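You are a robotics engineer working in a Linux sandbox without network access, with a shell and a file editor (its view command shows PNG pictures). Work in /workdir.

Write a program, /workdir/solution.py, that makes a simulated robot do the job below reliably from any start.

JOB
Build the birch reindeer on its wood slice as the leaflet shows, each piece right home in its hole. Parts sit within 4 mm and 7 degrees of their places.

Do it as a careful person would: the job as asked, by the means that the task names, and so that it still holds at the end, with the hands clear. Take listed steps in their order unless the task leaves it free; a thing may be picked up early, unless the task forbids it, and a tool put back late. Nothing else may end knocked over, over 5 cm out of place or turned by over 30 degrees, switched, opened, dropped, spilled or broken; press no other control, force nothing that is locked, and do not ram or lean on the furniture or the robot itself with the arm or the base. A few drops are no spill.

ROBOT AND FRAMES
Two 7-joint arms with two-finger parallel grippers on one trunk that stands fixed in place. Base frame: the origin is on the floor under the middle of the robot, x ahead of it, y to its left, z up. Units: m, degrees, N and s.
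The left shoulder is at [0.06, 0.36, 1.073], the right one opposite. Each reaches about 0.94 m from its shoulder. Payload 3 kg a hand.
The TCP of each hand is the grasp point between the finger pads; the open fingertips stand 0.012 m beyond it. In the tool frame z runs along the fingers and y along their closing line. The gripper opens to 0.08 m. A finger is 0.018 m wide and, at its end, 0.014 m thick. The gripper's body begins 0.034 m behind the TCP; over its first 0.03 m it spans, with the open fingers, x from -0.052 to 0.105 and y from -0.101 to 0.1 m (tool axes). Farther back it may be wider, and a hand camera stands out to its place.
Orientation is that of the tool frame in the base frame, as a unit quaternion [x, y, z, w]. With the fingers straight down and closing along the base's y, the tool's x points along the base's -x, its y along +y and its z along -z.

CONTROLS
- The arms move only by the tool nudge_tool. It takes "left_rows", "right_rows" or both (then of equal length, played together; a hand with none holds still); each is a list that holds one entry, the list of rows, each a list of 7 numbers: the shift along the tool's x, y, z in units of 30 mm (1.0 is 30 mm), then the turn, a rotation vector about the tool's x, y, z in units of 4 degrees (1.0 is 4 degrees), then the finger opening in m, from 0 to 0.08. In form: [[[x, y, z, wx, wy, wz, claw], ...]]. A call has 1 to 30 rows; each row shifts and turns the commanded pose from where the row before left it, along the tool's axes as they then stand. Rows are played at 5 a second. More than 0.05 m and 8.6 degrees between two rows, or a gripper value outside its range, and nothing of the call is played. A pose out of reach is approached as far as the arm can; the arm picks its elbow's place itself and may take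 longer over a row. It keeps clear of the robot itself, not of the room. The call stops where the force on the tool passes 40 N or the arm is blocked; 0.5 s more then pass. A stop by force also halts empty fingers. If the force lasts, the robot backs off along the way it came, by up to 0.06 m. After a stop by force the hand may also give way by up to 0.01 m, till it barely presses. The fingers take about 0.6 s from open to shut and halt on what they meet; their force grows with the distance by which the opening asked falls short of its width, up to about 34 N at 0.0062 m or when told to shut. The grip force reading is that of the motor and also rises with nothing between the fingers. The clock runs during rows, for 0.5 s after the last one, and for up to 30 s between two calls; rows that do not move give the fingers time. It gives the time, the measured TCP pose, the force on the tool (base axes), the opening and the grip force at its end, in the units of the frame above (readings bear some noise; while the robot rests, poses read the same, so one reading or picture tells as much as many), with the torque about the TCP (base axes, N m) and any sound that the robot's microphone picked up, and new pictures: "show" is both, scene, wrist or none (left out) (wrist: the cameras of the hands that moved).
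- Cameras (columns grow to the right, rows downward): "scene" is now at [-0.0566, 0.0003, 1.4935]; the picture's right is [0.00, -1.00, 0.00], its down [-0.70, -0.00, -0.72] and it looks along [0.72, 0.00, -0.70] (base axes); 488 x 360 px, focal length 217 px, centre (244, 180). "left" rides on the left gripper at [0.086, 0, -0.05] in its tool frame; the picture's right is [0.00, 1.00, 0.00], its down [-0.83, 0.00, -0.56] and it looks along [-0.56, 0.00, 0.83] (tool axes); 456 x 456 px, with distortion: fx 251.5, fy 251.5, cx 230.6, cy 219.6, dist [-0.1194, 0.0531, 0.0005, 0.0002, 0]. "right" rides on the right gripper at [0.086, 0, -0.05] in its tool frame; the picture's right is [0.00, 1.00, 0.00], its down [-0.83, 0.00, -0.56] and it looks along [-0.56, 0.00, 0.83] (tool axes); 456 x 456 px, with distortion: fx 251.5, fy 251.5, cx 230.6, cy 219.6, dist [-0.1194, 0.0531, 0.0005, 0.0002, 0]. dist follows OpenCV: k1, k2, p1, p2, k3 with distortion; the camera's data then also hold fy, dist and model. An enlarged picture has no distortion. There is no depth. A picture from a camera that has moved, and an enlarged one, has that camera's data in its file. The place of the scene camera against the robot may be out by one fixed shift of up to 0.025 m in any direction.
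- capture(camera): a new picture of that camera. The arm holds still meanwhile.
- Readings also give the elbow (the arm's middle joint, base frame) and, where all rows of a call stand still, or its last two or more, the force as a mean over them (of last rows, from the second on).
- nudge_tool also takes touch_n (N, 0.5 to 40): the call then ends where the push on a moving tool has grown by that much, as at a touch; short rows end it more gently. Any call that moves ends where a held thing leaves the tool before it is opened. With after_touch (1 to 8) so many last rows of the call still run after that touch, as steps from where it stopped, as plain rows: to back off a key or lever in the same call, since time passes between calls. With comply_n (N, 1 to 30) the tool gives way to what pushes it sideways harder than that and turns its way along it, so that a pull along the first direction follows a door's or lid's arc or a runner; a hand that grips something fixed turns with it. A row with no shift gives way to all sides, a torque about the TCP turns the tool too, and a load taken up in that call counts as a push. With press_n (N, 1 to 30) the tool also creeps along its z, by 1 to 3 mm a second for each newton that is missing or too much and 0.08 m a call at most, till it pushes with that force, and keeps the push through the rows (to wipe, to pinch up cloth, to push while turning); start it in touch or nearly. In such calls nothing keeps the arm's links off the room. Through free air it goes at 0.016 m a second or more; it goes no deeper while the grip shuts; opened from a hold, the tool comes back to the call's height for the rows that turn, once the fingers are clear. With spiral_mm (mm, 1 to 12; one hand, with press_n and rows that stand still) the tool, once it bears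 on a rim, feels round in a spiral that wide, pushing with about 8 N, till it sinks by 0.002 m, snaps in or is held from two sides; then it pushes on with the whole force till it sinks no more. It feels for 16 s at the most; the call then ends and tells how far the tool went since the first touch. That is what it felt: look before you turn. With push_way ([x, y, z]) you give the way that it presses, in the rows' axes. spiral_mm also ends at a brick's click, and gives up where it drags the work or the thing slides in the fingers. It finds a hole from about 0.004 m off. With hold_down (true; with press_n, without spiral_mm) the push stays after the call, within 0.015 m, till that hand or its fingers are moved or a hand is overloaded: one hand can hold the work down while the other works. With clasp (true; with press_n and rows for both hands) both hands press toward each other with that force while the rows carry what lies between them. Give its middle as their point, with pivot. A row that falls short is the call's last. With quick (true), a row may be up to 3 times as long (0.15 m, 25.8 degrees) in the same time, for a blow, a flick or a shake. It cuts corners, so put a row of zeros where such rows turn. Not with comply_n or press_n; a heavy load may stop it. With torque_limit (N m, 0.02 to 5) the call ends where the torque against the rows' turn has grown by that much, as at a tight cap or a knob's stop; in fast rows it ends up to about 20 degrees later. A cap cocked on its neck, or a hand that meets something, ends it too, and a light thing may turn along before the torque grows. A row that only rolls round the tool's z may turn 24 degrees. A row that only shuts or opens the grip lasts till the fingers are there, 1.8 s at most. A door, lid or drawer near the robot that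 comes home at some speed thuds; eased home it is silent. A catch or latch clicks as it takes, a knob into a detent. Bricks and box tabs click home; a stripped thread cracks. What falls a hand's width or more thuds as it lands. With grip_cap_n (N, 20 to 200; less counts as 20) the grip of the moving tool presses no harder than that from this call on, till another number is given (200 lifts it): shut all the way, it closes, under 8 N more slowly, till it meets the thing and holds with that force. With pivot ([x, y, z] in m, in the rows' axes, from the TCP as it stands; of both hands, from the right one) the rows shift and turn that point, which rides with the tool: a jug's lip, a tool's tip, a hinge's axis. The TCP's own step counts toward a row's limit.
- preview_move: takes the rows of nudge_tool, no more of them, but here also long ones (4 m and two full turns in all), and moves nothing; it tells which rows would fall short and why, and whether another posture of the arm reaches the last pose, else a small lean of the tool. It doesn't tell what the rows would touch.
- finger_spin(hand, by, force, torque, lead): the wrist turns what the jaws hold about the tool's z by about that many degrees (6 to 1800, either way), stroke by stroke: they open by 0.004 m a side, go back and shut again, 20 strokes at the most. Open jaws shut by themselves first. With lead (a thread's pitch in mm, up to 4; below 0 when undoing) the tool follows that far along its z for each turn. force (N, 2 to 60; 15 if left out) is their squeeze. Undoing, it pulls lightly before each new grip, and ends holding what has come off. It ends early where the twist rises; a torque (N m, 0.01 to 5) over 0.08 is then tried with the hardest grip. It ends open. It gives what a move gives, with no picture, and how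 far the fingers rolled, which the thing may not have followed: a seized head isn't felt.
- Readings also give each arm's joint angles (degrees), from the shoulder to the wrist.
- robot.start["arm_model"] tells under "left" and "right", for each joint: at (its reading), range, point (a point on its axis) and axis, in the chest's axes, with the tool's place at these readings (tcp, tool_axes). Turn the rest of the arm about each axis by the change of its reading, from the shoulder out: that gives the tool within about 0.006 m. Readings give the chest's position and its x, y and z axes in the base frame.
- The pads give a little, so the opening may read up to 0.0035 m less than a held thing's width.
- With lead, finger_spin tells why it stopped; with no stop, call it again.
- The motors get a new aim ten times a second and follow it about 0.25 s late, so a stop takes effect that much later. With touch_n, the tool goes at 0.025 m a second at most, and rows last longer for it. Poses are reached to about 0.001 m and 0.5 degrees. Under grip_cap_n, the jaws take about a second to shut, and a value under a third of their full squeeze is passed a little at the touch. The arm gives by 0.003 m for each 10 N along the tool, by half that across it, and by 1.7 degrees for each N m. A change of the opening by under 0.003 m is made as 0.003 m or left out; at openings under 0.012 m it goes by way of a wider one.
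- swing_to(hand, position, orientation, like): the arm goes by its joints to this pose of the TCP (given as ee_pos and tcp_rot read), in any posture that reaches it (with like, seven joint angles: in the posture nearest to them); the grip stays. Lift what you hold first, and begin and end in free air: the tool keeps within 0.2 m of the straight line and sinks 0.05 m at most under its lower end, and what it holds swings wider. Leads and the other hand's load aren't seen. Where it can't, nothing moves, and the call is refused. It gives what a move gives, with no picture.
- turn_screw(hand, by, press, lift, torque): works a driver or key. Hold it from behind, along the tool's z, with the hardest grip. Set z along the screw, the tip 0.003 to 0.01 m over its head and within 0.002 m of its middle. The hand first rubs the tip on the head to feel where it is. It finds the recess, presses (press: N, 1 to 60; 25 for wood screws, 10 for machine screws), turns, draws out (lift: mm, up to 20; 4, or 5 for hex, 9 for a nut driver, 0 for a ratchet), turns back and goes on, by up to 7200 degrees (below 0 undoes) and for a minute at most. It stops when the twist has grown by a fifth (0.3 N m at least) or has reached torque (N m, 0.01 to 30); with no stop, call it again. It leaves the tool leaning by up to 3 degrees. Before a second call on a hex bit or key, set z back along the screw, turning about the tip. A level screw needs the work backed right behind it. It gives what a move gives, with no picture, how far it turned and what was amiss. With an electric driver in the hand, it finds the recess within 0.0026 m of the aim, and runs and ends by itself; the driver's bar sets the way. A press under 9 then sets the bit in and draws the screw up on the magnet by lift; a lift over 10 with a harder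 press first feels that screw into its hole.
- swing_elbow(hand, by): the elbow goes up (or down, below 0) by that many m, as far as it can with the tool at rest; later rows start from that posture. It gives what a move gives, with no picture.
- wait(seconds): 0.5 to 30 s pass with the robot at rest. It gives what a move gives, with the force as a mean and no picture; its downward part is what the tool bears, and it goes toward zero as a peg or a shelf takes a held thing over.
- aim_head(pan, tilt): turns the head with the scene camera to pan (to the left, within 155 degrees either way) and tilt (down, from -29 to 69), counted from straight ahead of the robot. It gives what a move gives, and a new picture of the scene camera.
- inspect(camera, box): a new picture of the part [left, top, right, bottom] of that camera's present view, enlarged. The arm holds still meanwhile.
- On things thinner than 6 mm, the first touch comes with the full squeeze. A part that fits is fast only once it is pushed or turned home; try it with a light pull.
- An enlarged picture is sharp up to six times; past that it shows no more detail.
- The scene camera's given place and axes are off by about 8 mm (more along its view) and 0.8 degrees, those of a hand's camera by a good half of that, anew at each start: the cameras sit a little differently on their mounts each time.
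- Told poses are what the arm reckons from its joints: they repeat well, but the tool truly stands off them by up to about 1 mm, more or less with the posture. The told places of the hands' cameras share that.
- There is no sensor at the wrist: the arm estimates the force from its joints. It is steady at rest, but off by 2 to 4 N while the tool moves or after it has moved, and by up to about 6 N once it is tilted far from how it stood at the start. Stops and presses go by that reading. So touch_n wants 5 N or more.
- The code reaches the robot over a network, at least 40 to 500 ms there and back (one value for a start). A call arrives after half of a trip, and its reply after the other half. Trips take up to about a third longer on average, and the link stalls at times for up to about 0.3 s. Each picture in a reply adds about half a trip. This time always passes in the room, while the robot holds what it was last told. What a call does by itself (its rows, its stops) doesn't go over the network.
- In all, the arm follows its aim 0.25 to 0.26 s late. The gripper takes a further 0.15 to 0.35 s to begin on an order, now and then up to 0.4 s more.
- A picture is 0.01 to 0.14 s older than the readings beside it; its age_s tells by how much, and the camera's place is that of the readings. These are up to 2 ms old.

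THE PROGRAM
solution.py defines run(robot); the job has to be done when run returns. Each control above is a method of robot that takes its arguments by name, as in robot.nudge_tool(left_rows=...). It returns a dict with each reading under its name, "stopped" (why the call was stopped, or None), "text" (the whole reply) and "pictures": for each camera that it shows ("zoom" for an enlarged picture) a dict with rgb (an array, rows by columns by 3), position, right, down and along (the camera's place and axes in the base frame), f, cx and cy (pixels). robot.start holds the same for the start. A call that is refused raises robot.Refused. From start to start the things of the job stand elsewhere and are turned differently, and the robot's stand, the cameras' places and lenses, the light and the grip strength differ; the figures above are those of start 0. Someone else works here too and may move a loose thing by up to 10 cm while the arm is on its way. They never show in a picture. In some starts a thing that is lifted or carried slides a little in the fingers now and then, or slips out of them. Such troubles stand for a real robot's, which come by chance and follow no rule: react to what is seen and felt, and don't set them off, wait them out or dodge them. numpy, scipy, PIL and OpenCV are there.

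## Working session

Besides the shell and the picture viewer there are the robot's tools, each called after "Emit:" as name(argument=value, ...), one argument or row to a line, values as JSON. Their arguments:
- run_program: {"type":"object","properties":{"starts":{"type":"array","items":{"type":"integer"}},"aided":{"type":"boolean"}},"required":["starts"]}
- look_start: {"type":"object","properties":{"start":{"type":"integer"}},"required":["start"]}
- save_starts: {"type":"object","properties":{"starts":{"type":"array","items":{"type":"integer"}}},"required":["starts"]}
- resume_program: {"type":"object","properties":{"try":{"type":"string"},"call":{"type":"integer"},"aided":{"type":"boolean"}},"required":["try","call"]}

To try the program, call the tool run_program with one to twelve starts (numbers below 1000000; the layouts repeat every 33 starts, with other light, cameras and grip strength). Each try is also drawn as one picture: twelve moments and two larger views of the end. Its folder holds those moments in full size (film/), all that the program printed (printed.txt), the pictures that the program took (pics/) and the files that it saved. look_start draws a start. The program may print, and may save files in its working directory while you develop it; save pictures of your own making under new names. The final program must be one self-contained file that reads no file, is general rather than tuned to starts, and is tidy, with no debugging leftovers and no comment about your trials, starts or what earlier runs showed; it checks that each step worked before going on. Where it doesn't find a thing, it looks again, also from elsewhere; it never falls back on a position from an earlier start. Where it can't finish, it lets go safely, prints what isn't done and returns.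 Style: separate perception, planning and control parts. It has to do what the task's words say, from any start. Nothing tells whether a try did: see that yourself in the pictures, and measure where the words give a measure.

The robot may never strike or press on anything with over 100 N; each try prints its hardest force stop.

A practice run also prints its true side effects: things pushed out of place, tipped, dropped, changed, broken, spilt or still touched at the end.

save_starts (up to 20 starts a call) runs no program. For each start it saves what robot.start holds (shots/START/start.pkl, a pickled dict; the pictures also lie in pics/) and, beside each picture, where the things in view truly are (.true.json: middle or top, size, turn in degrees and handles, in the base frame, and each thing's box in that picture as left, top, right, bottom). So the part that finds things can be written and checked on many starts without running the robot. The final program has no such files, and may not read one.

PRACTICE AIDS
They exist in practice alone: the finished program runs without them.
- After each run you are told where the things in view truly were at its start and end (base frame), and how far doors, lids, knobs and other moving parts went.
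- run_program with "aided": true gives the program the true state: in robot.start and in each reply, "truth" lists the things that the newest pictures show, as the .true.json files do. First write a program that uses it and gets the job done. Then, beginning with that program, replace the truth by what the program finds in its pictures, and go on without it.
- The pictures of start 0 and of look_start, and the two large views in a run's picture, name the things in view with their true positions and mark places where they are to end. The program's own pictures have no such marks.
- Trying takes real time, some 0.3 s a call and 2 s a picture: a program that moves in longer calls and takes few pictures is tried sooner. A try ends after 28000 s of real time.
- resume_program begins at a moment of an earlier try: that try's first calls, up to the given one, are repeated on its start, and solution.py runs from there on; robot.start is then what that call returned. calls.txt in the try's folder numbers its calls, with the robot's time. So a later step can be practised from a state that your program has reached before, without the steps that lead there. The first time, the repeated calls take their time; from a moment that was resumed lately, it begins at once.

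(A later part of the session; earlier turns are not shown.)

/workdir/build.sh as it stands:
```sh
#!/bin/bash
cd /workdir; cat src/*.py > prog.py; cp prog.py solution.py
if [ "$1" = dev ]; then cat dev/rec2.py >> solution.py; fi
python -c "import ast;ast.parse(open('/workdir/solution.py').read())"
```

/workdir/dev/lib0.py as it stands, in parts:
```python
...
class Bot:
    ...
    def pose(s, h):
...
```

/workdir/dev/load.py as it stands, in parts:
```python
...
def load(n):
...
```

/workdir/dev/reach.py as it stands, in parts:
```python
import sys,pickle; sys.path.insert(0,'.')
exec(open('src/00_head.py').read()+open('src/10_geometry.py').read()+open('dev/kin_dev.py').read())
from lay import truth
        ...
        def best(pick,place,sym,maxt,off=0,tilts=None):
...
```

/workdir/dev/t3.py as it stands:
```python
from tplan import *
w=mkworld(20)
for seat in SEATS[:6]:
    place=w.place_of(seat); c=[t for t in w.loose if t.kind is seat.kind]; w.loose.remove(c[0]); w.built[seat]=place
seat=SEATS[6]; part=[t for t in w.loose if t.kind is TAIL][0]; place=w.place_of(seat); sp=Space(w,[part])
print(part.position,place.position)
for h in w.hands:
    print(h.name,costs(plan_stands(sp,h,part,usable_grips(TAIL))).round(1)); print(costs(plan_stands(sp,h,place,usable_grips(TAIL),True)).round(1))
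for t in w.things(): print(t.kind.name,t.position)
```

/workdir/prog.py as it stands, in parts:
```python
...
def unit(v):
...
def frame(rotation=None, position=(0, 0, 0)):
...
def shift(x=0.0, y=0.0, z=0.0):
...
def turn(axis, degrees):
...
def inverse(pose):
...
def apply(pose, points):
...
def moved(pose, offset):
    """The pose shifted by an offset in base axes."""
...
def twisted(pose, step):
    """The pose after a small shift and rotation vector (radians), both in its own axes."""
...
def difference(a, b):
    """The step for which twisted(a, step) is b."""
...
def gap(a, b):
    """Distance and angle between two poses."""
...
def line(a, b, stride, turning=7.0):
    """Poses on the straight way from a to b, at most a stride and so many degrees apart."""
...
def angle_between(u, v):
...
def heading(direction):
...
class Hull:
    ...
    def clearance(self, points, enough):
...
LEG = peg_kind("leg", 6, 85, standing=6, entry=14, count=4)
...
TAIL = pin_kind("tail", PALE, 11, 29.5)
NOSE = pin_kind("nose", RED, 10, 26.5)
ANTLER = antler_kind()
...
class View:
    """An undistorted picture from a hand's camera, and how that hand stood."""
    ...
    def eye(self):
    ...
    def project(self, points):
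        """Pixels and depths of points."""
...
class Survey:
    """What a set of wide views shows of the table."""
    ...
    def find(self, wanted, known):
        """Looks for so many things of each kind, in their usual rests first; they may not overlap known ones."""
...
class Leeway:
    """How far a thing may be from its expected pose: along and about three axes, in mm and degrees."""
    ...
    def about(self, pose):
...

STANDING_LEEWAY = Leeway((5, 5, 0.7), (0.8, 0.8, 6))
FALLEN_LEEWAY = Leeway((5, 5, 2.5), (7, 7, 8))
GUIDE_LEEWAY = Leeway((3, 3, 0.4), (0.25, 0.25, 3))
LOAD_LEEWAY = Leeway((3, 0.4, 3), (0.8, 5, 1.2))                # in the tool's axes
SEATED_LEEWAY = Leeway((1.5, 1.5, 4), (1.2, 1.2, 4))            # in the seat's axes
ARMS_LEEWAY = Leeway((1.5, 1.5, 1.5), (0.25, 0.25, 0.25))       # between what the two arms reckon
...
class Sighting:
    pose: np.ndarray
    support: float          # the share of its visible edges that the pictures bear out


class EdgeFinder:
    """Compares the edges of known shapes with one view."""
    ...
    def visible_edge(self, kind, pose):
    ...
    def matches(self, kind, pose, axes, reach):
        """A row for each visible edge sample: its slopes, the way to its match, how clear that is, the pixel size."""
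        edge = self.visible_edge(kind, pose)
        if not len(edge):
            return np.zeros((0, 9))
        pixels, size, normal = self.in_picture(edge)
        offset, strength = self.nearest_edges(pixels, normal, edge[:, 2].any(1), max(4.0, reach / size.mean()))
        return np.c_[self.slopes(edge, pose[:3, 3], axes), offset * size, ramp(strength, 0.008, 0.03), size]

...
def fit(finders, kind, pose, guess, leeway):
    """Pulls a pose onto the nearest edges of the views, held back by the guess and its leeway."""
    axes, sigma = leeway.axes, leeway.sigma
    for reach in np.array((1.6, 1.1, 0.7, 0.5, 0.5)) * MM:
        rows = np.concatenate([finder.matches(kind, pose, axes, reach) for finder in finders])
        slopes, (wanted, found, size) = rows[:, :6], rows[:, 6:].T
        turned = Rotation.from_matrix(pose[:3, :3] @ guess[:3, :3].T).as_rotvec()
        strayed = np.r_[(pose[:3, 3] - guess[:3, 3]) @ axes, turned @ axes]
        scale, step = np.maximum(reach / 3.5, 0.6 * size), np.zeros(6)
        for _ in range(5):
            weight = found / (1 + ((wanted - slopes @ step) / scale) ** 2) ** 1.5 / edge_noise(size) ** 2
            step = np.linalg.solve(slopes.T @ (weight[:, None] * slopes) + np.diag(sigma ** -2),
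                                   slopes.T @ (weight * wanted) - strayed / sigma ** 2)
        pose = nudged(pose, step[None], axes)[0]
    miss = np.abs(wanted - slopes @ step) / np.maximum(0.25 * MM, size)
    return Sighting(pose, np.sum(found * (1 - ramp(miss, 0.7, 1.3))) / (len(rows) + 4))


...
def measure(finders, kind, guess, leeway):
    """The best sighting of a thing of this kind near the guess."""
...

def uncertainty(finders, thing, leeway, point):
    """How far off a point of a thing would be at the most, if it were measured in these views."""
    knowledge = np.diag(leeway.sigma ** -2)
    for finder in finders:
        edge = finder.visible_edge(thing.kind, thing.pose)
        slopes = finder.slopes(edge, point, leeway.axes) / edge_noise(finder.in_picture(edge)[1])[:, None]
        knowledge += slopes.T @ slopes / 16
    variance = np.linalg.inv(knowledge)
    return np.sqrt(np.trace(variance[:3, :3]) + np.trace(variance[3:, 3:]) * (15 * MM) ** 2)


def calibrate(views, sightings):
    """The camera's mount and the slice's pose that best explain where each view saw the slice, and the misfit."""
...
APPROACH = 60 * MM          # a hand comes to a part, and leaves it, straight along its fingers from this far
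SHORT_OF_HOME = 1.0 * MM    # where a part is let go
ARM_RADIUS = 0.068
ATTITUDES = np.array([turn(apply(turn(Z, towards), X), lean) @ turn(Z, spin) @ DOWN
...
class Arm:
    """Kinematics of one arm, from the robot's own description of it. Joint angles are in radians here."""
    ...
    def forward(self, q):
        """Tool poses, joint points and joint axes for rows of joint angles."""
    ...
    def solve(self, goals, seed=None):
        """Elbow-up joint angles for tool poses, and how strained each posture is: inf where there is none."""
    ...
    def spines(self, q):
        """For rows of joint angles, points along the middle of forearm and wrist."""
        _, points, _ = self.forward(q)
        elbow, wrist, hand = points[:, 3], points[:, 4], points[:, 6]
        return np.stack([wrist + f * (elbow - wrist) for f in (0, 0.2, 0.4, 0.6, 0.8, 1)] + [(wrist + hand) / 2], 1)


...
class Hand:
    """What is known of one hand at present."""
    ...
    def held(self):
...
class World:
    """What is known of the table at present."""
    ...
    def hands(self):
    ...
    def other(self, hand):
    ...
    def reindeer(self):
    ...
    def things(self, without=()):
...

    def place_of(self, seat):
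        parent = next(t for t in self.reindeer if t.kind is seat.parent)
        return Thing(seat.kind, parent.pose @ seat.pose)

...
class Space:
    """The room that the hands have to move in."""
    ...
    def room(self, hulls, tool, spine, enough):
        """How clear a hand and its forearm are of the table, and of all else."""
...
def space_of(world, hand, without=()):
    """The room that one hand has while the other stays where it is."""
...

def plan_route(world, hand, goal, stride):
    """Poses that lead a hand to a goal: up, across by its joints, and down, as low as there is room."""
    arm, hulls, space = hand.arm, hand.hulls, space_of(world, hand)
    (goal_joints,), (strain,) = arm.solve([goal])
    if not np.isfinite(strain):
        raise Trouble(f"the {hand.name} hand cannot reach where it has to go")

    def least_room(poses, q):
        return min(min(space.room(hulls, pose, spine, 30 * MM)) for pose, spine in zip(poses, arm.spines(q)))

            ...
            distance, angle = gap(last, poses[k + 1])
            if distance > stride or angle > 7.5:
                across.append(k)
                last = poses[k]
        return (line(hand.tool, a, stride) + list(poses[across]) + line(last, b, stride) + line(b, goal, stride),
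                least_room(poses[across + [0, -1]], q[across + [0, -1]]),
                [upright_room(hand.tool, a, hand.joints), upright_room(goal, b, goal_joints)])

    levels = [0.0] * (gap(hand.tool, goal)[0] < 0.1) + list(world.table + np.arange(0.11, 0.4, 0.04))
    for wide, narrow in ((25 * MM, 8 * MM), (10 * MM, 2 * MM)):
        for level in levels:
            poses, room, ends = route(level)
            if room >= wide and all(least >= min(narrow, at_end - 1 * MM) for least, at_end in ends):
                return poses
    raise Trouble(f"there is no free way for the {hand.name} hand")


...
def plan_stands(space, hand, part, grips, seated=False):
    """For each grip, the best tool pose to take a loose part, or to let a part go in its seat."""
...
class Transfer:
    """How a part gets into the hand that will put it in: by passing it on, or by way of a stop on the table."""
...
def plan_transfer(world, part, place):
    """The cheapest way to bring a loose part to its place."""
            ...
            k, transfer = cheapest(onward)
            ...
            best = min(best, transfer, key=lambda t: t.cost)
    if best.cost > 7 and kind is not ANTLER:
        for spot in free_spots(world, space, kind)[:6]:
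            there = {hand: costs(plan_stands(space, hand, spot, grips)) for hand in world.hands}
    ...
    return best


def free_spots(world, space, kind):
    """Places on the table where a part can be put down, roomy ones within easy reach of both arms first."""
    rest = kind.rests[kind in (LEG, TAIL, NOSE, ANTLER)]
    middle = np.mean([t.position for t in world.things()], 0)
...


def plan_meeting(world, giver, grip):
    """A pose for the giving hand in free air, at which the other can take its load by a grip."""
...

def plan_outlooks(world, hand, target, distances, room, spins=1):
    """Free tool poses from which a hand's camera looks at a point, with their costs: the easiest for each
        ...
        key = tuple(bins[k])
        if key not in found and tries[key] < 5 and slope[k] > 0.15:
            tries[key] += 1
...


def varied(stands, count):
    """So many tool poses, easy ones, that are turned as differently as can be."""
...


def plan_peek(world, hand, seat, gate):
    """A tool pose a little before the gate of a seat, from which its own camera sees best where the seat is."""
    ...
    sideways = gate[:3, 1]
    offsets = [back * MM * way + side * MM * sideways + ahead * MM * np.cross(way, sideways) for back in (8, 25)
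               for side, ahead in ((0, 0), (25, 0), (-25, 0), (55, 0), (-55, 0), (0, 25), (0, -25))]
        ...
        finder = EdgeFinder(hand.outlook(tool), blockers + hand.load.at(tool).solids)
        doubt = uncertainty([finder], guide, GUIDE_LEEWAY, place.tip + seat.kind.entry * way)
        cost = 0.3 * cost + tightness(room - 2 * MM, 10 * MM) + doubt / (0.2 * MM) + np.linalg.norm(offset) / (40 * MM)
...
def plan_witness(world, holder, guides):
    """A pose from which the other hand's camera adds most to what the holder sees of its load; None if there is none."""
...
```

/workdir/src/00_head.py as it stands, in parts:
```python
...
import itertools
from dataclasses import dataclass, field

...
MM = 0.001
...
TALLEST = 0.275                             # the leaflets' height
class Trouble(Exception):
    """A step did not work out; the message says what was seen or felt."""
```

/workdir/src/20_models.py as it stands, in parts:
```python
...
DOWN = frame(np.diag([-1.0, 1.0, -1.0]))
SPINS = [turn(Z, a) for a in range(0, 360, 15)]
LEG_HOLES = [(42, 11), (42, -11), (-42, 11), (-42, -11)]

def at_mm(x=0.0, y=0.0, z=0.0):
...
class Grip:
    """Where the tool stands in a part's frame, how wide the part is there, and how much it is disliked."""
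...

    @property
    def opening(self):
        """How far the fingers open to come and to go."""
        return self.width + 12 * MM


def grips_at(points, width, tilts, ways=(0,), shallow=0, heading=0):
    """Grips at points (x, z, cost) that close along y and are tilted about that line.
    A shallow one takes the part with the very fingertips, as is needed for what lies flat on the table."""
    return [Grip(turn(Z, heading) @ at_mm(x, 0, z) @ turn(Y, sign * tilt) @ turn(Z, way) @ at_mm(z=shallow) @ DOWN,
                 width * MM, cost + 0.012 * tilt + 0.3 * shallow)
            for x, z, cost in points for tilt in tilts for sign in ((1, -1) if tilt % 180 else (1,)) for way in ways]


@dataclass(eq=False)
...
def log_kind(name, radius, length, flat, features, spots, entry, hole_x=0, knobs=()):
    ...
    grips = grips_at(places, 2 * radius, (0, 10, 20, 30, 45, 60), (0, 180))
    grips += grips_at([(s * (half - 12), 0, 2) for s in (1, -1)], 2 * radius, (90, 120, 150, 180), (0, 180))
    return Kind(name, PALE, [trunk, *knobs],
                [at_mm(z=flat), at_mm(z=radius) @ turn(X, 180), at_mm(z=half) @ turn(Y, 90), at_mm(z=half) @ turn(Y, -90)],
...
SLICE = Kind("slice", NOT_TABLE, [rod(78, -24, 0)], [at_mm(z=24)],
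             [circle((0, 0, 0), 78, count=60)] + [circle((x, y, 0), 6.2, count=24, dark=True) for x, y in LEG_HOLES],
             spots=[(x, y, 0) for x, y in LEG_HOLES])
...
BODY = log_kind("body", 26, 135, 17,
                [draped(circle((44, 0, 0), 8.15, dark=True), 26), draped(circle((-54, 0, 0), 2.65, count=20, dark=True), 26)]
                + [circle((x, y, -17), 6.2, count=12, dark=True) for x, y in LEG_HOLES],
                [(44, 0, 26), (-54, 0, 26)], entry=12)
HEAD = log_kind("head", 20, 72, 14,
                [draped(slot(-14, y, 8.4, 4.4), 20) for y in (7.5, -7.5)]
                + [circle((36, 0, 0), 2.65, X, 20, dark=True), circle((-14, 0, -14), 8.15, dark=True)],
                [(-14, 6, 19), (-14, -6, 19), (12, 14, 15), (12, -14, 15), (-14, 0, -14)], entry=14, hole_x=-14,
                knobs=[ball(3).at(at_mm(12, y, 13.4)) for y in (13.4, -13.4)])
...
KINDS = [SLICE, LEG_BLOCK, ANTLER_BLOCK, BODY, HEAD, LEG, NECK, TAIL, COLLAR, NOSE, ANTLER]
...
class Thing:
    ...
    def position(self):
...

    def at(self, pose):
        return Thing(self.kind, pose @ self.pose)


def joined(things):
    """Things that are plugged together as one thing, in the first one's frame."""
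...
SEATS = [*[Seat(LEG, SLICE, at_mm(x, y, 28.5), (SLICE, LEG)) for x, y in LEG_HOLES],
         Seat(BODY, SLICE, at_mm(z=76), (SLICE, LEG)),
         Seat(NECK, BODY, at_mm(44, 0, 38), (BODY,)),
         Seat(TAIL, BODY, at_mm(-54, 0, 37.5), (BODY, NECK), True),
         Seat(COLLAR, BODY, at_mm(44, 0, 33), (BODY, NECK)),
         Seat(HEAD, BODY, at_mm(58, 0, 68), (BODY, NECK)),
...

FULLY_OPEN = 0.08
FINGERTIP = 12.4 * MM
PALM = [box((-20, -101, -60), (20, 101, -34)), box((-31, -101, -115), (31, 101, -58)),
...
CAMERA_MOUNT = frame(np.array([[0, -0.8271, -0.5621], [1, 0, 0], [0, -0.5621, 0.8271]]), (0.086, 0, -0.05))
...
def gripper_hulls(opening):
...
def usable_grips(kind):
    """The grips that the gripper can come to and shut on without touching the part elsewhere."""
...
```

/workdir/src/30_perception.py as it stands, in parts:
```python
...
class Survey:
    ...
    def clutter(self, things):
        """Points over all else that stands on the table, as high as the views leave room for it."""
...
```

```bash
cd /workdir && export OMP_NUM_THREADS=1 && cat >> dev/t3.py <<'E'
g=usable_grips(TAIL)[0]; h=w.left
tools=part.pose@TAIL.symmetries@g.pose; q,st=h.arm.solve(tools); S=h.arm.spines(q)
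for k,T in enumerate(tools):
    loc=(sp.points-T[:3,3])@T[:3,:3]
    print(int(heading(T[:3,0])),st[k].round(1),np.degrees(q[k]).round(0),[round(H.clearance(loc,0.03)*1000) for H in gripper_hulls(g.opening)],np.round(sp.room(gripper_hulls(g.opening),T,S[k],0.03),3))
print(w.clutter.min(0))
E
python dev/t3.py | tail -26
```

```text
antler block [ 0.729 -0.165  0.76 ]
8 inf [  20.   77.    3.   42.   -3.   66. -149.] [30, 15, -13] [ 0.023 -0.013]
23 inf [  20.   77.    2.   42.   -3.   66. -134.] [30, 11, -10] [ 0.023 -0.01 ]
38 inf [  20.   77.    2.   42.   -2.   66. -119.] [30, 2, -2] [ 0.023 -0.006]
54 inf [  20.   77.    1.   42.   -1.   66. -105.] [30, -6, 11] [ 0.023 -0.006]
68 inf [ 21.  77.   1.  42.  -1.  66. -90.] [29, -10, 30] [ 0.023 -0.01 ]
83 inf [ 21.  77.   1.  42.  -1.  66. -75.] [25, -10, 30] [ 0.023 -0.01 ]
98 inf [ 21.  77.   0.  42.  -0.  66. -60.] [24, -10, 30] [ 0.023 -0.01 ]
114 inf [ 21.  77.   0.  42.  -0.  66. -45.] [26, -10, 30] [ 0.023 -0.01 ]
128 inf [ 21.  77.  -0.  42.   0.  66. -30.] [24, -5, 30] [ 0.023 -0.005]
144 inf [ 21.  77.  -1.  42.   1.  66. -15.] [26, 5, 29] [ 0.023 -0.005]
159 inf [21. 77. -1. 42.  1. 66. -0.] [30, 17, 5] [ 0.023 -0.005]
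174 inf [22. 77. -1. 42.  1. 66. 15.] [30, 25, -12] [ 0.023 -0.012]
-171 inf [22. 77. -2. 42.  2. 66. 30.] [30, 26, -11] [ 0.023 -0.011]
-156 inf [22. 77. -2. 42.  3. 66. 44.] [30, 18, -4] [ 0.023 -0.005]
-141 inf [22. 77. -3. 42.  3. 66. 59.] [30, 2, 7] [ 0.023 -0.005]
-126 inf [23. 77. -4. 42.  4. 66. 74.] [30, -6, 26] [ 0.023 -0.006]
-111 inf [23. 77. -5. 42.  5. 66. 89.] [29, -10, 30] [ 0.023 -0.01 ]
-96 inf [ 23.  77.  -6.  42.   6.  66. 103.] [25, -10, 30] [ 0.023 -0.01 ]
-81 inf [ 24.  77.  -8.  42.   8.  66. 118.] [24, -10, 30] [ 0.023 -0.01 ]
-66 inf [  17.   77.    9.   42.  -10.   66. -222.] [26, -10, 28] [ 0.023 -0.01 ]
-50 inf [  18.   77.    8.   42.   -8.   66. -208.] [24, -5, 7] [ 0.023 -0.007]
-36 inf [  19.   77.    6.   42.   -6.   66. -193.] [26, 5, -5] [ 0.023 -0.007]
-21 inf [  19.   77.    5.   42.   -5.   66. -179.] [30, 11, -11] [ 0.023 -0.011]
-6 inf [  20.   77.    4.   42.   -4.   66. -164.] [30, 16, -13] [ 0.023 -0.013]
[ 0.868 -0.25   0.75 ]
```

```bash
cd /workdir && ls runs/013_start20 runs/013_start20/film && python mont.py pics/m.png 2 1.0 $(ls runs/013_start20/film/* | sed -n '3p;5p;8p;11p')
```

```text
runs/013_start20:
calls.pkl
calls.txt
film
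film.png
pics
printed.txt
solution.py

runs/013_start20/film:
00_0s.png
01_12s.png
02_24s.png
03_36s.png
04_48s.png
05_59s.png
06_71s.png
07_83s.png
08_95s.png
09_108s.png
10_121s.png
11_133s.png
```

View /workdir/pics/m.png

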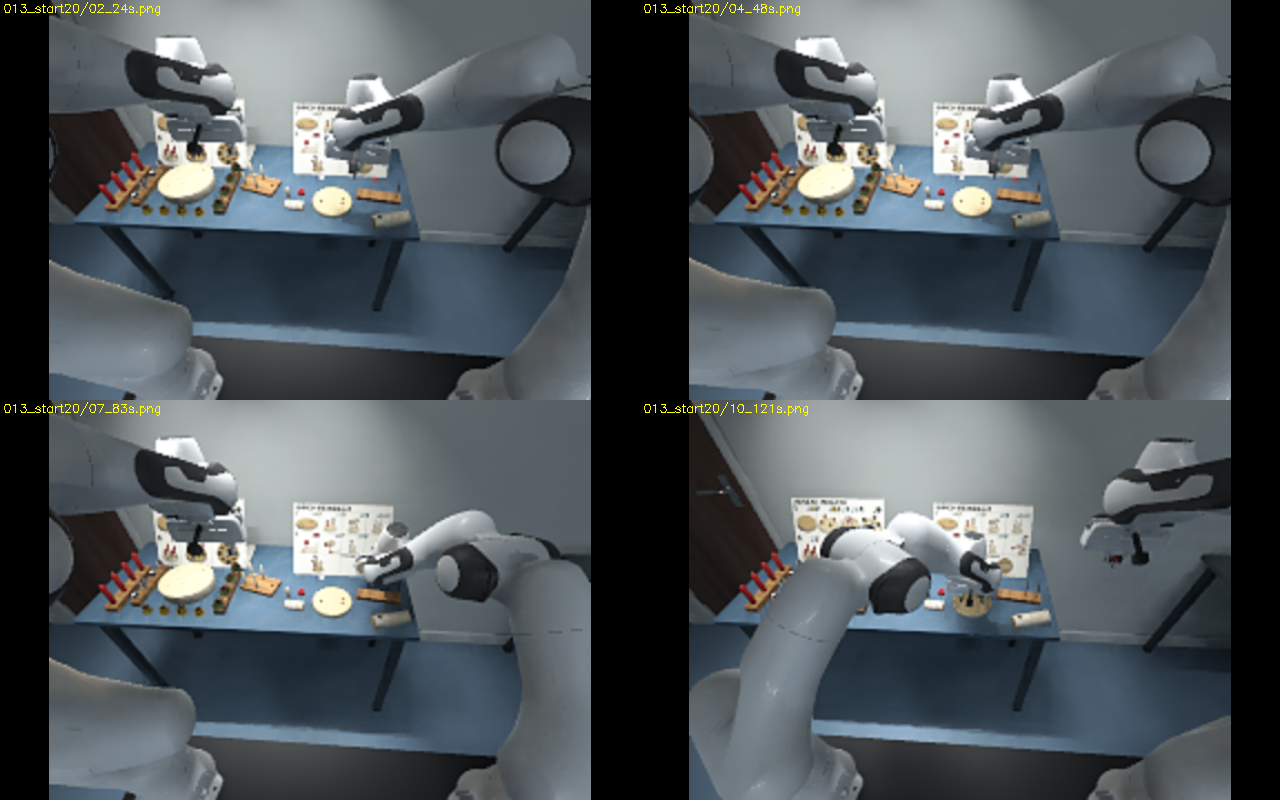

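```bash
cd /workdir && export OMP_NUM_THREADS=1 && python - <<'E'
p='src/40_planning.py'; s=open(p).read()
s=s.replace("ARM_RADIUS = 0.068","ARM_RADIUS = 0.06")
s=s.replace('''        """For rows of joint angles, points along the middle of forearm and wrist."""
        _, points, _ = self.forward(q)
        elbow, wrist, hand = points[:, 3], points[:, 4], points[:, 6]
        return np.stack([wrist + f * (elbow - wrist) for f in (0, 0.2, 0.4, 0.6, 0.8, 1)] + [(wrist + hand) / 2], 1)
''','''        """For rows of joint angles, points along the middle of forearm and wrist, and of the bulge on their inner side."""
        _, points, axes = self.forward(q)
        elbow, wrist, hand = points[:, 3], points[:, 4], points[:, 6]
        forearm = [wrist + f * (elbow - wrist) for f in np.linspace(0, 1, 7)]
        bulge = [point - 0.065 * np.sign(self.shoulder[1]) * axes[:, 5] for point in forearm[:3]]
        return np.stack(forearm + bulge + [(wrist + hand) / 2], 1)
''')
s=s.replace("kind.rests[kind in (LEG, TAIL, NOSE, ANTLER)]","kind.rests[kind in (LEG, ANTLER)]")
open(p,'w').write(s)
E
cat src/*.py > prog.py; (python dev/tplan.py $(seq 0 16) > /tmp/a.txt &  python dev/tplan.py $(seq 17 32) > /tmp/b.txt; wait); tail -q -n +9 /tmp/a.txt /tmp/b.txt | sed 's/le:l0\.[0-9]\/[0-9]* //g'
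```

```text
0 5s 5 bo:l0.2/0 ne:r0.2/15 ta:r1.0/20 co:r0.4/15 he:r1.3/20 an:r0.9/15 an:r0.2/15 no:r1.1/20
0 5s 10 bo:r2.1/20 ne:l0.0/0 ta:r0.2/10 co:l0.0/0 he:r4.3/0S an:r1.0/15 an:r1.5/30 no:l1.0/0
1 8s 7 bo:r0.4/10 ne:l0.0/0 ta:r0.0/0 co:l0.0/0 he:l0.0/0 an:r0.8/15 an:r0.6/15 no:r5.1/10S
1 3s 8 bo:r6.1/20 ne:r0.2/15 ta:l0.0/0 co:l0.4/15 he:r0.0/0 an:r0.6/15 an:r0.0/0 no:r1.1/10
2 6s 5 bo:l1.5/20 ne:l0.0/0 ta:l0.6/30 co:l0.0/0 he:l0.0/0 an:r1.0/15 an:l0.9/30 no:l0.9/10
2 4s 4 bo:l0.0/0 ne:l0.0/0 ta:l0.6/30 co:l0.0/0 he:l1.9/20 an:r0.5/15 an:r0.2/0 no:r0.9/0
3 8s inf bo:l0.0/0 ne:l0.0/0 ta:l0.2/10 co:l0.0/0 he:l0.1/0 an:r10.2/30P an:l1.2/30 no:NONE
3 3s 3 bo:l0.0/0 ne:l0.0/0 ta:l0.2/10 co:l0.0/0 he:l0.0/0 an:r1.0/15 an:r0.4/15 no:r1.4/40
4 4s 17 bo:l0.0/0 ne:l0.0/0 ta:l0.0/0 co:l0.0/0 he:l2.8/0 an:r10.1/60P an:l2.9/30 no:l0.9/10
4 5s 22 bo:l0.9/20 ne:l0.0/0 ta:l0.0/0 co:l0.0/0 he:l6.4/0S an:r0.8/30 an:r13.0/15PP no:r0.9/0
5 4s 7 bo:l0.7/0 ne:l0.1/0 ta:l0.2/10 co:l0.1/0 he:l1.7/0 an:r1.6/15 an:r1.0/15 no:r1.7/50
5 4s inf bo:r0.6/20 ne:l0.2/15 ta:l0.0/0 co:l0.4/15 he:l3.1/45 an:r10.6/45P an:l3.6/45 no:NONE
6 9s 8 bo:r0.0/0 ne:l0.0/0 ta:r0.0/0 co:l1.0/30 he:l0.7/20 an:r0.7/0 an:r0.2/15 no:r5.6/30S
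6 9s inf bo:r0.5/10 ne:l0.2/15 ta:l0.1/0 co:l1.0/30 he:l4.6/20S an:r0.6/15 an:r0.0/0 no:NONE
7 5s 10 bo:r2.6/45 ne:l2.7/15 ta:r0.9/30 co:r0.4/15 he:r0.5/20 an:r1.1/15 an:r0.6/15 no:r1.3/30
7 5s 26 bo:l0.8/20 ne:l2.7/15 ta:r0.2/10 co:l0.4/15 he:l0.6/10 an:r11.3/30P an:r3.9/30 no:r5.8/30S
8 6s 5 bo:r0.2/10 ne:l0.5/15 ta:r1.3/40 co:l1.0/15 he:r0.0/0 an:r0.6/15 an:r0.0/0 no:r1.0/10
8 4s 5 bo:r0.4/0 ne:l0.4/15 ta:r0.1/0 co:l0.9/15 he:l1.0/30 an:r0.8/15 an:r0.7/15 no:l0.9/10
9 5s inf le:l3.0/30 bo:l2.9/20 ne:l0.5/30 ta:l0.0/0 co:l0.9/30 he:l0.6/30 an:NONE an:NONE no:NONE
9 3s 7 bo:l0.3/10 ne:l0.0/0 ta:l0.5/30 co:l0.0/0 he:l0.0/0 an:l1.6/45 an:l2.8/30 no:l1.6/60
10 8s 9 bo:l0.6/20 ne:l0.0/0 ta:l0.0/0 co:l0.0/0 he:l0.1/0 an:r2.1/15 an:l1.0/30 no:r4.9/10S
10 3s 2 bo:l0.0/0 ne:l0.0/0 ta:l0.0/0 co:l0.0/0 he:l0.1/0 an:r0.5/15 an:r0.2/15 no:r1.1/10
11 6s 3 le:r0.2/15 le:r0.5/15 bo:r0.0/0 ne:l0.2/15 ta:l0.3/20 co:r0.4/15 he:l0.2/10 an:r0.8/15 an:r0.2/15 no:l1.1/30
11 4s 3 bo:r0.5/0 ne:r0.0/0 ta:l0.2/10 co:r0.0/0 he:r0.9/20 an:r0.5/15 an:r0.0/0 no:r0.9/0
12 10s inf bo:l1.5/0 ne:l0.2/15 ta:r0.3/20 co:l0.4/15 he:l5.8/30S an:r2.7/30 an:r3.7/15 no:NONE
12 3s 4 bo:r0.3/10 ne:l0.0/0 ta:r0.6/20 co:l0.0/0 he:l1.2/30 an:r0.9/0 an:r0.2/15 no:r0.9/20
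13 5s 16 bo:l0.2/10 ne:l0.0/0 ta:r1.3/20 co:l0.1/0 he:l1.8/20 an:l9.7/45P an:l1.5/30 no:l0.9/0
13 4s 12 bo:r4.2/0S ne:l0.2/15 ta:r2.7/60 co:l0.4/15 he:l0.7/20 an:r1.2/30 an:r1.7/15 no:r1.2/20
14 6s 6 bo:r1.5/10 ne:r0.2/15 ta:l0.0/0 co:l0.4/0 he:r2.1/30 an:r0.6/15 an:r0.0/0 no:r1.1/10
14 7s 8 bo:l0.5/10 ne:l0.0/0 ta:r0.0/0 co:l0.1/0 he:l1.2/30 an:r0.9/15 an:r0.6/15 no:r5.0/10S
15 6s 4 bo:l0.3/10 ne:l0.2/15 ta:l0.3/10 co:l0.0/0 he:l0.3/10 an:r1.0/15 an:l0.5/15 no:r1.2/10
15 6s inf bo:l1.1/0 ne:l0.2/15 ta:l0.0/0 co:l0.4/15 he:l3.9/10 an:r3.6/60 an:l4.2/30 no:NONE
16 6s inf bo:NONE ne:l0.2/15 ta:l0.2/10 co:l0.4/15 he:l2.2/10 an:l2.2/45 an:l9.6/45P no:l1.9/50
16 4s inf bo:NONE ne:l0.2/15 ta:l0.2/10 co:l0.3/0 he:l0.9/10 an:l12.6/45P an:l0.9/30 no:l1.2/40
17 8s inf le:l2.0/15 bo:r0.7/20 ne:l0.3/15 ta:r0.2/10 co:l0.5/15 he:r5.9/30S an:r2.8/30 an:r3.4/15 no:NONE
17 2s 4 bo:l0.3/10 ne:l0.0/0 ta:r0.6/30 co:l0.0/0 he:r0.8/30 an:r1.3/15 an:r0.4/15 no:r1.0/10
18 6s 3 le:r0.2/15 bo:r0.3/0 ne:l0.2/0 ta:r0.1/0 co:r0.0/0 he:r0.0/0 an:r0.6/0 an:r0.3/15 no:l1.0/0
18 3s 3 bo:r0.9/20 ne:l0.4/15 ta:r0.1/0 co:r0.0/0 he:r0.5/20 an:r0.6/15 an:r0.0/0 no:r0.8/0
19 7s 3 bo:l0.6/20 ne:l0.0/0 ta:l0.4/20 co:l0.0/0 he:l0.2/10 an:r1.1/15 an:l0.3/15 no:l0.8/0
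19 4s 5 bo:r2.4/20 ne:l0.0/0 ta:l0.4/20 co:l0.0/0 he:l0.9/0 an:r0.6/15 an:r0.2/15 no:r0.9/0
20 9s 11 bo:r0.0/0 ne:l0.0/0 ta:l3.8/10 co:l0.0/0 he:l0.8/30 an:r0.7/0 an:r0.2/15 no:r5.0/10S
20 4s 3 bo:r0.2/10 ne:l0.0/0 ta:l1.3/10 co:l0.0/0 he:l0.0/0 an:r0.7/15 an:r0.0/0 no:r1.2/30
21 6s 3 bo:l0.1/0 ne:l0.0/0 ta:r0.3/20 co:l0.0/0 he:l0.1/0 an:r0.8/15 an:l1.0/30 no:l0.9/0
21 4s 5 bo:l2.0/20 ne:l0.0/0 ta:r0.3/20 co:l0.0/0 he:l0.9/10 an:r0.6/15 an:r0.1/0 no:r0.9/0
22 5s 10 bo:l5.1/10 ne:l0.2/15 ta:r0.7/30 co:l0.1/0 he:l0.2/10 an:r1.6/30 an:r0.2/15 no:r1.3/20
22 5s 12 bo:l2.3/10 ne:l0.2/15 ta:r0.3/20 co:l0.0/0 he:l0.0/0 an:r1.6/15 an:l1.9/30 no:r5.3/20S
23 10s 8 bo:l0.2/10 ne:l0.0/0 ta:r0.1/0 co:l0.5/15 he:l1.5/30 an:r0.8/15 an:r0.3/15 no:r5.0/10S
23 4s 4 bo:l1.8/20 ne:l0.0/0 ta:r0.2/10 co:l0.5/15 he:l0.0/0 an:r0.5/15 an:r0.0/0 no:r1.2/30
24 11s inf bo:r0.2/0 ne:l0.2/15 ta:r0.0/0 co:r0.3/0 he:NONE an:r0.9/15 an:r0.9/15 no:NONE
24 5s inf bo:r0.2/10 ne:l0.0/0 ta:r0.2/10 co:r0.0/0 he:NONE an:r1.6/0 an:r0.0/0 no:l0.7/10
25 5s 5 bo:r1.6/20 ne:r0.2/15 ta:r0.3/20 co:r0.1/0 he:r1.0/30 an:r0.6/15 an:r0.1/0 no:r1.1/30
25 5s 8 bo:r0.3/10 ne:l0.2/15 ta:r0.3/20 co:r0.4/15 he:l0.2/10 an:r0.8/15 an:r0.7/15 no:r5.0/10S
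26 6s 6 le:r0.0/0 le:r0.2/15 le:r0.0/0 le:r0.0/0 bo:r0.0/0 ne:l0.2/15 ta:l0.6/30 co:l0.4/15 he:r1.5/30 an:r0.6/0 an:r0.3/15 no:r1.9/60
26 3s 4 bo:r0.5/10 ne:r0.3/15 ta:l0.4/20 co:l0.8/30 he:r0.1/0 an:r0.6/0 an:r0.0/0 no:r1.1/30
27 5s 23 le:l1.1/45 bo:r4.0/30 ne:l0.3/15 ta:r2.5/20 co:l0.5/15 he:l1.5/20 an:r10.7/30P an:r2.5/30 no:l1.0/10
27 3s 15 bo:r2.6/20 ne:l0.6/30 ta:r3.8/20 co:r0.5/15 he:r1.8/20 an:r1.2/30 an:r3.2/15 no:r1.0/10
28 3s 19 bo:r4.1/20 ne:l0.2/15 ta:r0.9/30 co:l0.4/15 he:r1.4/45 an:r0.9/30 an:r10.4/30P no:r0.9/0
28 2s 17 bo:r1.8/20 ne:l0.1/0 ta:r0.3/20 co:l0.1/0 he:l0.1/0 an:r10.7/30P an:r3.2/45 no:l0.9/10
29 6s inf bo:r2.1/20 ne:l0.3/15 ta:r0.7/30 co:l0.5/15 he:l0.9/20 an:r10.0/30P an:l2.3/45 no:NONE
29 3s 22 bo:l3.4/20 ne:l0.0/0 ta:l1.9/30 co:l0.0/0 he:l0.0/0 an:l3.9/45 an:r10.0/30P no:r2.5/40
30 9s 8 bo:r1.1/10 ne:l0.0/0 ta:l0.1/0 co:l0.0/0 he:l0.0/0 an:r0.8/15 an:r0.3/15 no:r5.4/30S
30 3s 2 bo:r0.1/0 ne:l0.0/0 ta:l0.0/0 co:r0.0/0 he:l0.1/0 an:r0.6/15 an:r0.0/0 no:r1.1/30
31 6s 7 le:r0.2/15 bo:r1.7/20 ne:l0.2/15 ta:r0.0/0 co:l2.0/15 he:r0.1/0 an:r0.7/0 an:r0.4/15 no:r1.9/60
31 3s 6 bo:r0.2/10 ne:l0.5/30 ta:r0.0/0 co:l2.5/15 he:r1.3/20 an:r0.7/0 an:r0.0/0 no:r0.9/0
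32 6s 3 bo:r0.3/0 ne:l0.0/0 ta:r0.2/10 co:l0.0/0 he:l0.0/0 an:r0.7/0 an:r0.2/15 no:l1.2/30
32 4s 5 bo:r1.4/20 ne:l0.2/15 ta:r0.2/10 co:r0.0/0 he:r1.5/10 an:r0.6/15 an:r0.0/0 no:r1.5/50
```

```bash
cd /workdir && python - <<'E'
p='src/20_models.py'; s=open(p).read()
s=s.replace("        return self.width + 12 * MM\n","        return min(self.width + 12 * MM, FULLY_OPEN)\n")
s=s.replace("FULLY_OPEN = 0.08\nFINGERTIP","FINGERTIP")
s=s.replace("LEG_HOLES = [","FULLY_OPEN = 0.08\nLEG_HOLES = [",1)
s=s.replace('''    grips += grips_at([(s * (half - 12), 0, 2) for s in (1, -1)], 2 * radius, (90, 120, 150, 180), (0, 180))
''','''    grips += [Grip(turn(X, roll) @ grip.pose, grip.width, grip.cost + 1.5) for roll in (12, -12)
              for grip in grips_at([(x, 8, cost) for x, _, cost in places[1::2]], 2 * radius, (0, 20, 40), (0, 180))]
    grips += grips_at([(s * (half - 12), 0, 2) for s in (1, -1)], 2 * radius, (90, 120, 150, 180), (0, 180))
    if length * MM < FULLY_OPEN:
        grips += grips_at([(0, 6, 1.2)], length, (0, 15, 30, 45, 90, 135, 180), (0, 180), heading=90)
''')
open(p,'w').write(s)

p='src/35_edges.py'; s=open(p).read()
s=s.replace('''    support: float          # the share of its visible edges that the pictures bear out
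''','''    support: float          # the share of its visible edges that the pictures bear out
    samples: int            # how many edge samples were visible
''').replace("/ (len(rows) + 4))","/ (len(rows) + 4), len(rows))")
s=s.replace('''def uncertainty(''','''def look_alikes(thing):
    """The thing's pose, and that of the same thing turned end for end, which wide views may mistake for it."""
    if thing.kind.spins:
        return [thing.pose]
    middle = 17 if thing.kind is ANTLER else 0
    return [thing.pose, thing.pose @ at_mm(middle) @ turn(Z, 180) @ at_mm(-middle)]


def uncertainty(''')
open(p,'w').write(s)

p='src/40_planning.py'; s=open(p).read()
s=s.replace('''def plan_route(world, hand, goal, stride):
    """Poses that lead a hand to a goal: up, across by its joints, and down, as low as there is room."""''','''def plan_route(world, hand, goal, stride, floor):
    """Poses that lead a hand to a goal: up, across by its joints, and down, as low over a floor as there is room."""''')
s=s.replace("list(world.table + np.arange(0.11, 0.4, 0.04))","list(world.table + np.arange(floor, 0.42, 0.04))")
s=s.replace('''    rest = kind.rests[kind in (LEG, ANTLER)]
''','''    rest = moved(rest, -apply(rest, kind.points)[:, 2].min() * Z)
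''').replace("def free_spots(world, space, kind):","def free_spots(world, space, kind, rest):").replace("free_spots(world, space, kind)[:6]","free_spots(world, space, kind, kind.rests[0])[:6]")
s=s.replace("if best.cost > 7 and kind is not ANTLER:","if best.cost > 7 and kind not in (LEG, ANTLER):")
s=s.replace('''def free_spots(''','''def plan_fetch(world, seat):
    """The loose part that is easiest to bring to a seat, and how."""
    plans = [(part, plan_transfer(world, part, world.place_of(seat))) for part in world.loose if part.kind is seat.kind]
    return min(plans, key=lambda plan: plan[1].cost, default=(None, Transfer(np.inf)))


def plan_facing(world):
    """The slice's holes let the reindeer face either way: the slice's pose for the way that is easier to build."""
    def effort(pose):
        trial, total = replace(world, slice=Thing(SLICE, pose), built={}, loose=list(world.loose)), 0.0
        for seat in SEATS:
            if seat.kind is not LEG:
                part, transfer = plan_fetch(trial, seat)
                trial.loose = [t for t in trial.loose if t is not part and t.kind is not LEG]
                total += min(transfer.cost, 50)
            trial.built[seat] = trial.place_of(seat)
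        return total

    return min(world.slice.pose, world.slice.pose @ turn(Z, 180), key=effort)


def plan_put_down(world, hand):
    """A place on the table for what a hand holds, and the tool pose for it."""
    kind, space = hand.load.kind, space_of(world, hand)
    for rest in kind.rests:
        for spot in free_spots(world, space, kind, rest):
            stand, = plan_stands(space, hand, spot, [hand.grip])
            if stand.cost < 6:
                return stand.tool
    raise Trouble(f"there is no place to put the {kind.name} down")


def free_spots(''').replace('"""A place on the table for what a hand holds, and the tool pose for it."""','"""The tool pose at which a hand sets what it holds on a free spot of the table."""')
s=s.replace('''    @property
    def hulls(self):''','''    @property
    def grip(self):
        return Grip(inverse(self.load.pose), round(self.opening + 2 * MM, 3))

    @property
    def hulls(self):''')
s=s.replace('''    def place_of(self, seat):''','''    def move_together(self, things, pose):
        """Moves things as one, so that the first has this pose."""
        change = pose @ inverse(things[0].pose)
        for thing in things:
            thing.pose = change @ thing.pose

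    def place_of(self, seat):''')
s=s.replace("for back in (8, 25)","for back in (14, 30)")
s=s.replace('''def varied(''','''def survey_stations(world, hand):
    """Tool poses from which a hand's camera looks down on its half of the table, from near and from far."""
    stations = {"left": [(0.60, 0.44, 0, 12), (0.60, 0.24, 0, 12), (0.80, 0.44, -150, 16), (0.80, 0.24, 180, 16),
                         (0.80, 0.05, 180, 22)],
                "right": [(0.60, -0.33, 0, 12), (0.60, -0.14, 0, 12), (0.59, 0.04, 0, 8), (0.80, -0.14, 180, 16),
                          (0.80, -0.33, 150, 16)]}
    return [shift(x, y, world.table + 0.39) @ turn(Z, yaw) @ turn(Y, lean) @ DOWN @ shift(*-CAMERA_MOUNT[:3, 3])
            for x, y, yaw, lean in stations[hand.name]]


def parking(world, hand):
    return shift(0.42, 1.3 * hand.arm.shoulder[1], world.table + 0.32) @ DOWN


def varied(''')
open(p,'w').write(s)
p='src/00_head.py'; s=open(p).read()
s=s.replace("import dataclass, field","import dataclass, field, replace")
open(p,'w').write(s)
E
cat > src/50_control.py <<'E'


# ======================================================================================
# Control
# ======================================================================================

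class Rig:
    """Moves the hands and takes their pictures, and keeps what is known of them up to date."""

    def __init__(self, robot):
        self.robot, start = robot, robot.start
        chest = frame(np.array(start["chest axes"]).T, start["chest position"])
        self.hands = []
        for name in ("left", "right"):
            picture = start["pictures"][name]
            lens = picture["f"], np.array([picture["cx"], picture["cy"]]), len(picture["rgb"])
            self.hands.append(Hand(name, Arm(start["arm_model"][name], chest), lens, CAMERA_MOUNT))
        self.note(start)
        self.aim = {hand: hand.tool for hand in self.hands}         # the commanded poses
        self.claw = {hand: FULLY_OPEN for hand in self.hands}       # the commanded openings

    def note(self, reply):
        for hand in self.hands:
            hand.tool = frame(Rotation.from_quat(reply[f"{hand.name}_tcp_rot"]).as_matrix(), reply[f"{hand.name}_ee_pos"])
            hand.joints = np.radians(reply[f"{hand.name}_joint angles"])
            hand.opening = max(0.0, reply[f"{hand.name}_width"])

    def play(self, hand, poses, rest=0, **options):
        """Leads a hand through poses and lets it rest for so many rows. Any stop is a Trouble, and so is a lost load."""
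        poses = list(poses) + [poses[-1]] * rest
        for first in range(0, len(poses), 30):
            path = [self.aim[hand]] + poses[first:first + 30]
            steps = [difference(a, b) for a, b in zip(path, path[1:])]
            rows = [[*(step[:3] / 0.03).tolist(), *(np.degrees(step[3:]) / 4).tolist(), float(self.claw[hand])]
                    for step in steps]
            try:
                reply = self.robot.nudge_tool(**{f"{hand.name}_rows": [rows]}, **options)
            except self.robot.Refused as reason:
                raise Trouble(f"a move of the {hand.name} hand was refused: {reason}") from None
            self.note(reply)
            stop = reply["stopped"] or ("it is out of reach" if "out of reach" in reply["text"] else None)
            self.aim[hand] = hand.tool if stop else path[-1]
            if hand.load and hand.opening < 2 * MM:
                name, hand.load = hand.load.kind.name, None
                raise Trouble(f"the {name} is no longer in the {hand.name} hand")
            if stop:
                raise Trouble(f"the {hand.name} hand did not arrive: {stop}")

    def glide(self, hand, goal, stride, rest=0, **options):
        self.play(hand, line(self.aim[hand], goal, stride, 4.0), rest, **options)

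    def push(self, hand, offset, stride, rest=0):
        self.glide(hand, moved(self.aim[hand], offset), stride, rest)

    def settle(self, hand, goal, point):
        """Takes out the arm's following error at a goal, as judged at a point that rides with the tool."""
        for _ in range(3):
            error = goal @ inverse(hand.tool)
            if np.linalg.norm(apply(error, point) - point) < 0.3 * MM and gap(goal, hand.tool)[1] < 0.4:
                return
            self.glide(hand, error @ self.aim[hand], 2 * MM, rest=1)

    def set_fingers(self, hand, opening):
        if abs(self.claw[hand] - opening) > 0.1 * MM or opening > hand.opening + 2 * MM:
            self.claw[hand] = opening
            self.play(hand, [self.aim[hand]])

    def picture(self, hand, box):
        zoom = self.robot.inspect(camera=hand.name, box=[int(side) for side in box])["pictures"]["zoom"]
        solids = hand.solids(hand.tool)[:-1] + [s for h in self.hands if h is not hand for s in h.solids(h.tool)]
        return View(zoom["rgb"].astype(np.float32), zoom["f"], np.array([zoom["cx"], zoom["cy"]]) - 0.5,
                    hand.tool, hand.mount, solids)

    def wide_picture(self, hand):
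        """All that a hand's camera sees beyond the fingers."""
        _, (middle, _), width = hand.lens
        side = 3 * width // 4
        return self.picture(hand, [middle - side // 2, 0, middle - side // 2 + side, side])

    def close_up(self, hand, points, margin):
        """An enlarged picture of these points and a margin around them."""
        focal, _, width = hand.lens
        pixels, depth = hand.outlook(hand.tool).project(points)
        low, high = np.clip([pixels.min(0), pixels.max(0)], 0, width)
        side = int(np.clip((high - low).max() + 2 * margin * focal / np.median(depth), width / 6 + 1, width))
        corner = np.clip((low + high - side) / 2, 0, width - side).astype(int)
        return self.picture(hand, [*corner, *(corner + side)])
E
cat > src/60_job.py <<'E'


# ======================================================================================
# The job
# ======================================================================================

GATE = 3 * MM               # how far before its hole a part is lined up
LEAST_SUPPORT = 0.42        # below this a sighting is not believed


class Builder:
    """Carries out the leaflet's steps, checks each, and starts over from what it sees when one goes wrong."""

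    def __init__(self, robot):
        self.rig = Rig(robot)
        self.world = World(*self.rig.hands)
        self.prepared = self.approved = False

    @property
    def open_seats(self):
        return [seat for seat in SEATS if seat not in self.world.built]

    @property
    def holder(self):
        return next((hand for hand in self.world.hands if hand.load), None)

    def work(self):
        setbacks = collections.Counter()
        while not self.approved and sum(setbacks.values()) < 14 and max(setbacks.values(), default=0) < 6:
            try:
                if not self.prepared:
                    self.prepare()
                elif setbacks:
                    self.take_stock(setbacks[len(self.world.built)])
                while self.open_seats:
                    self.add(self.open_seats[0])
                self.approve()
            except Trouble as trouble:
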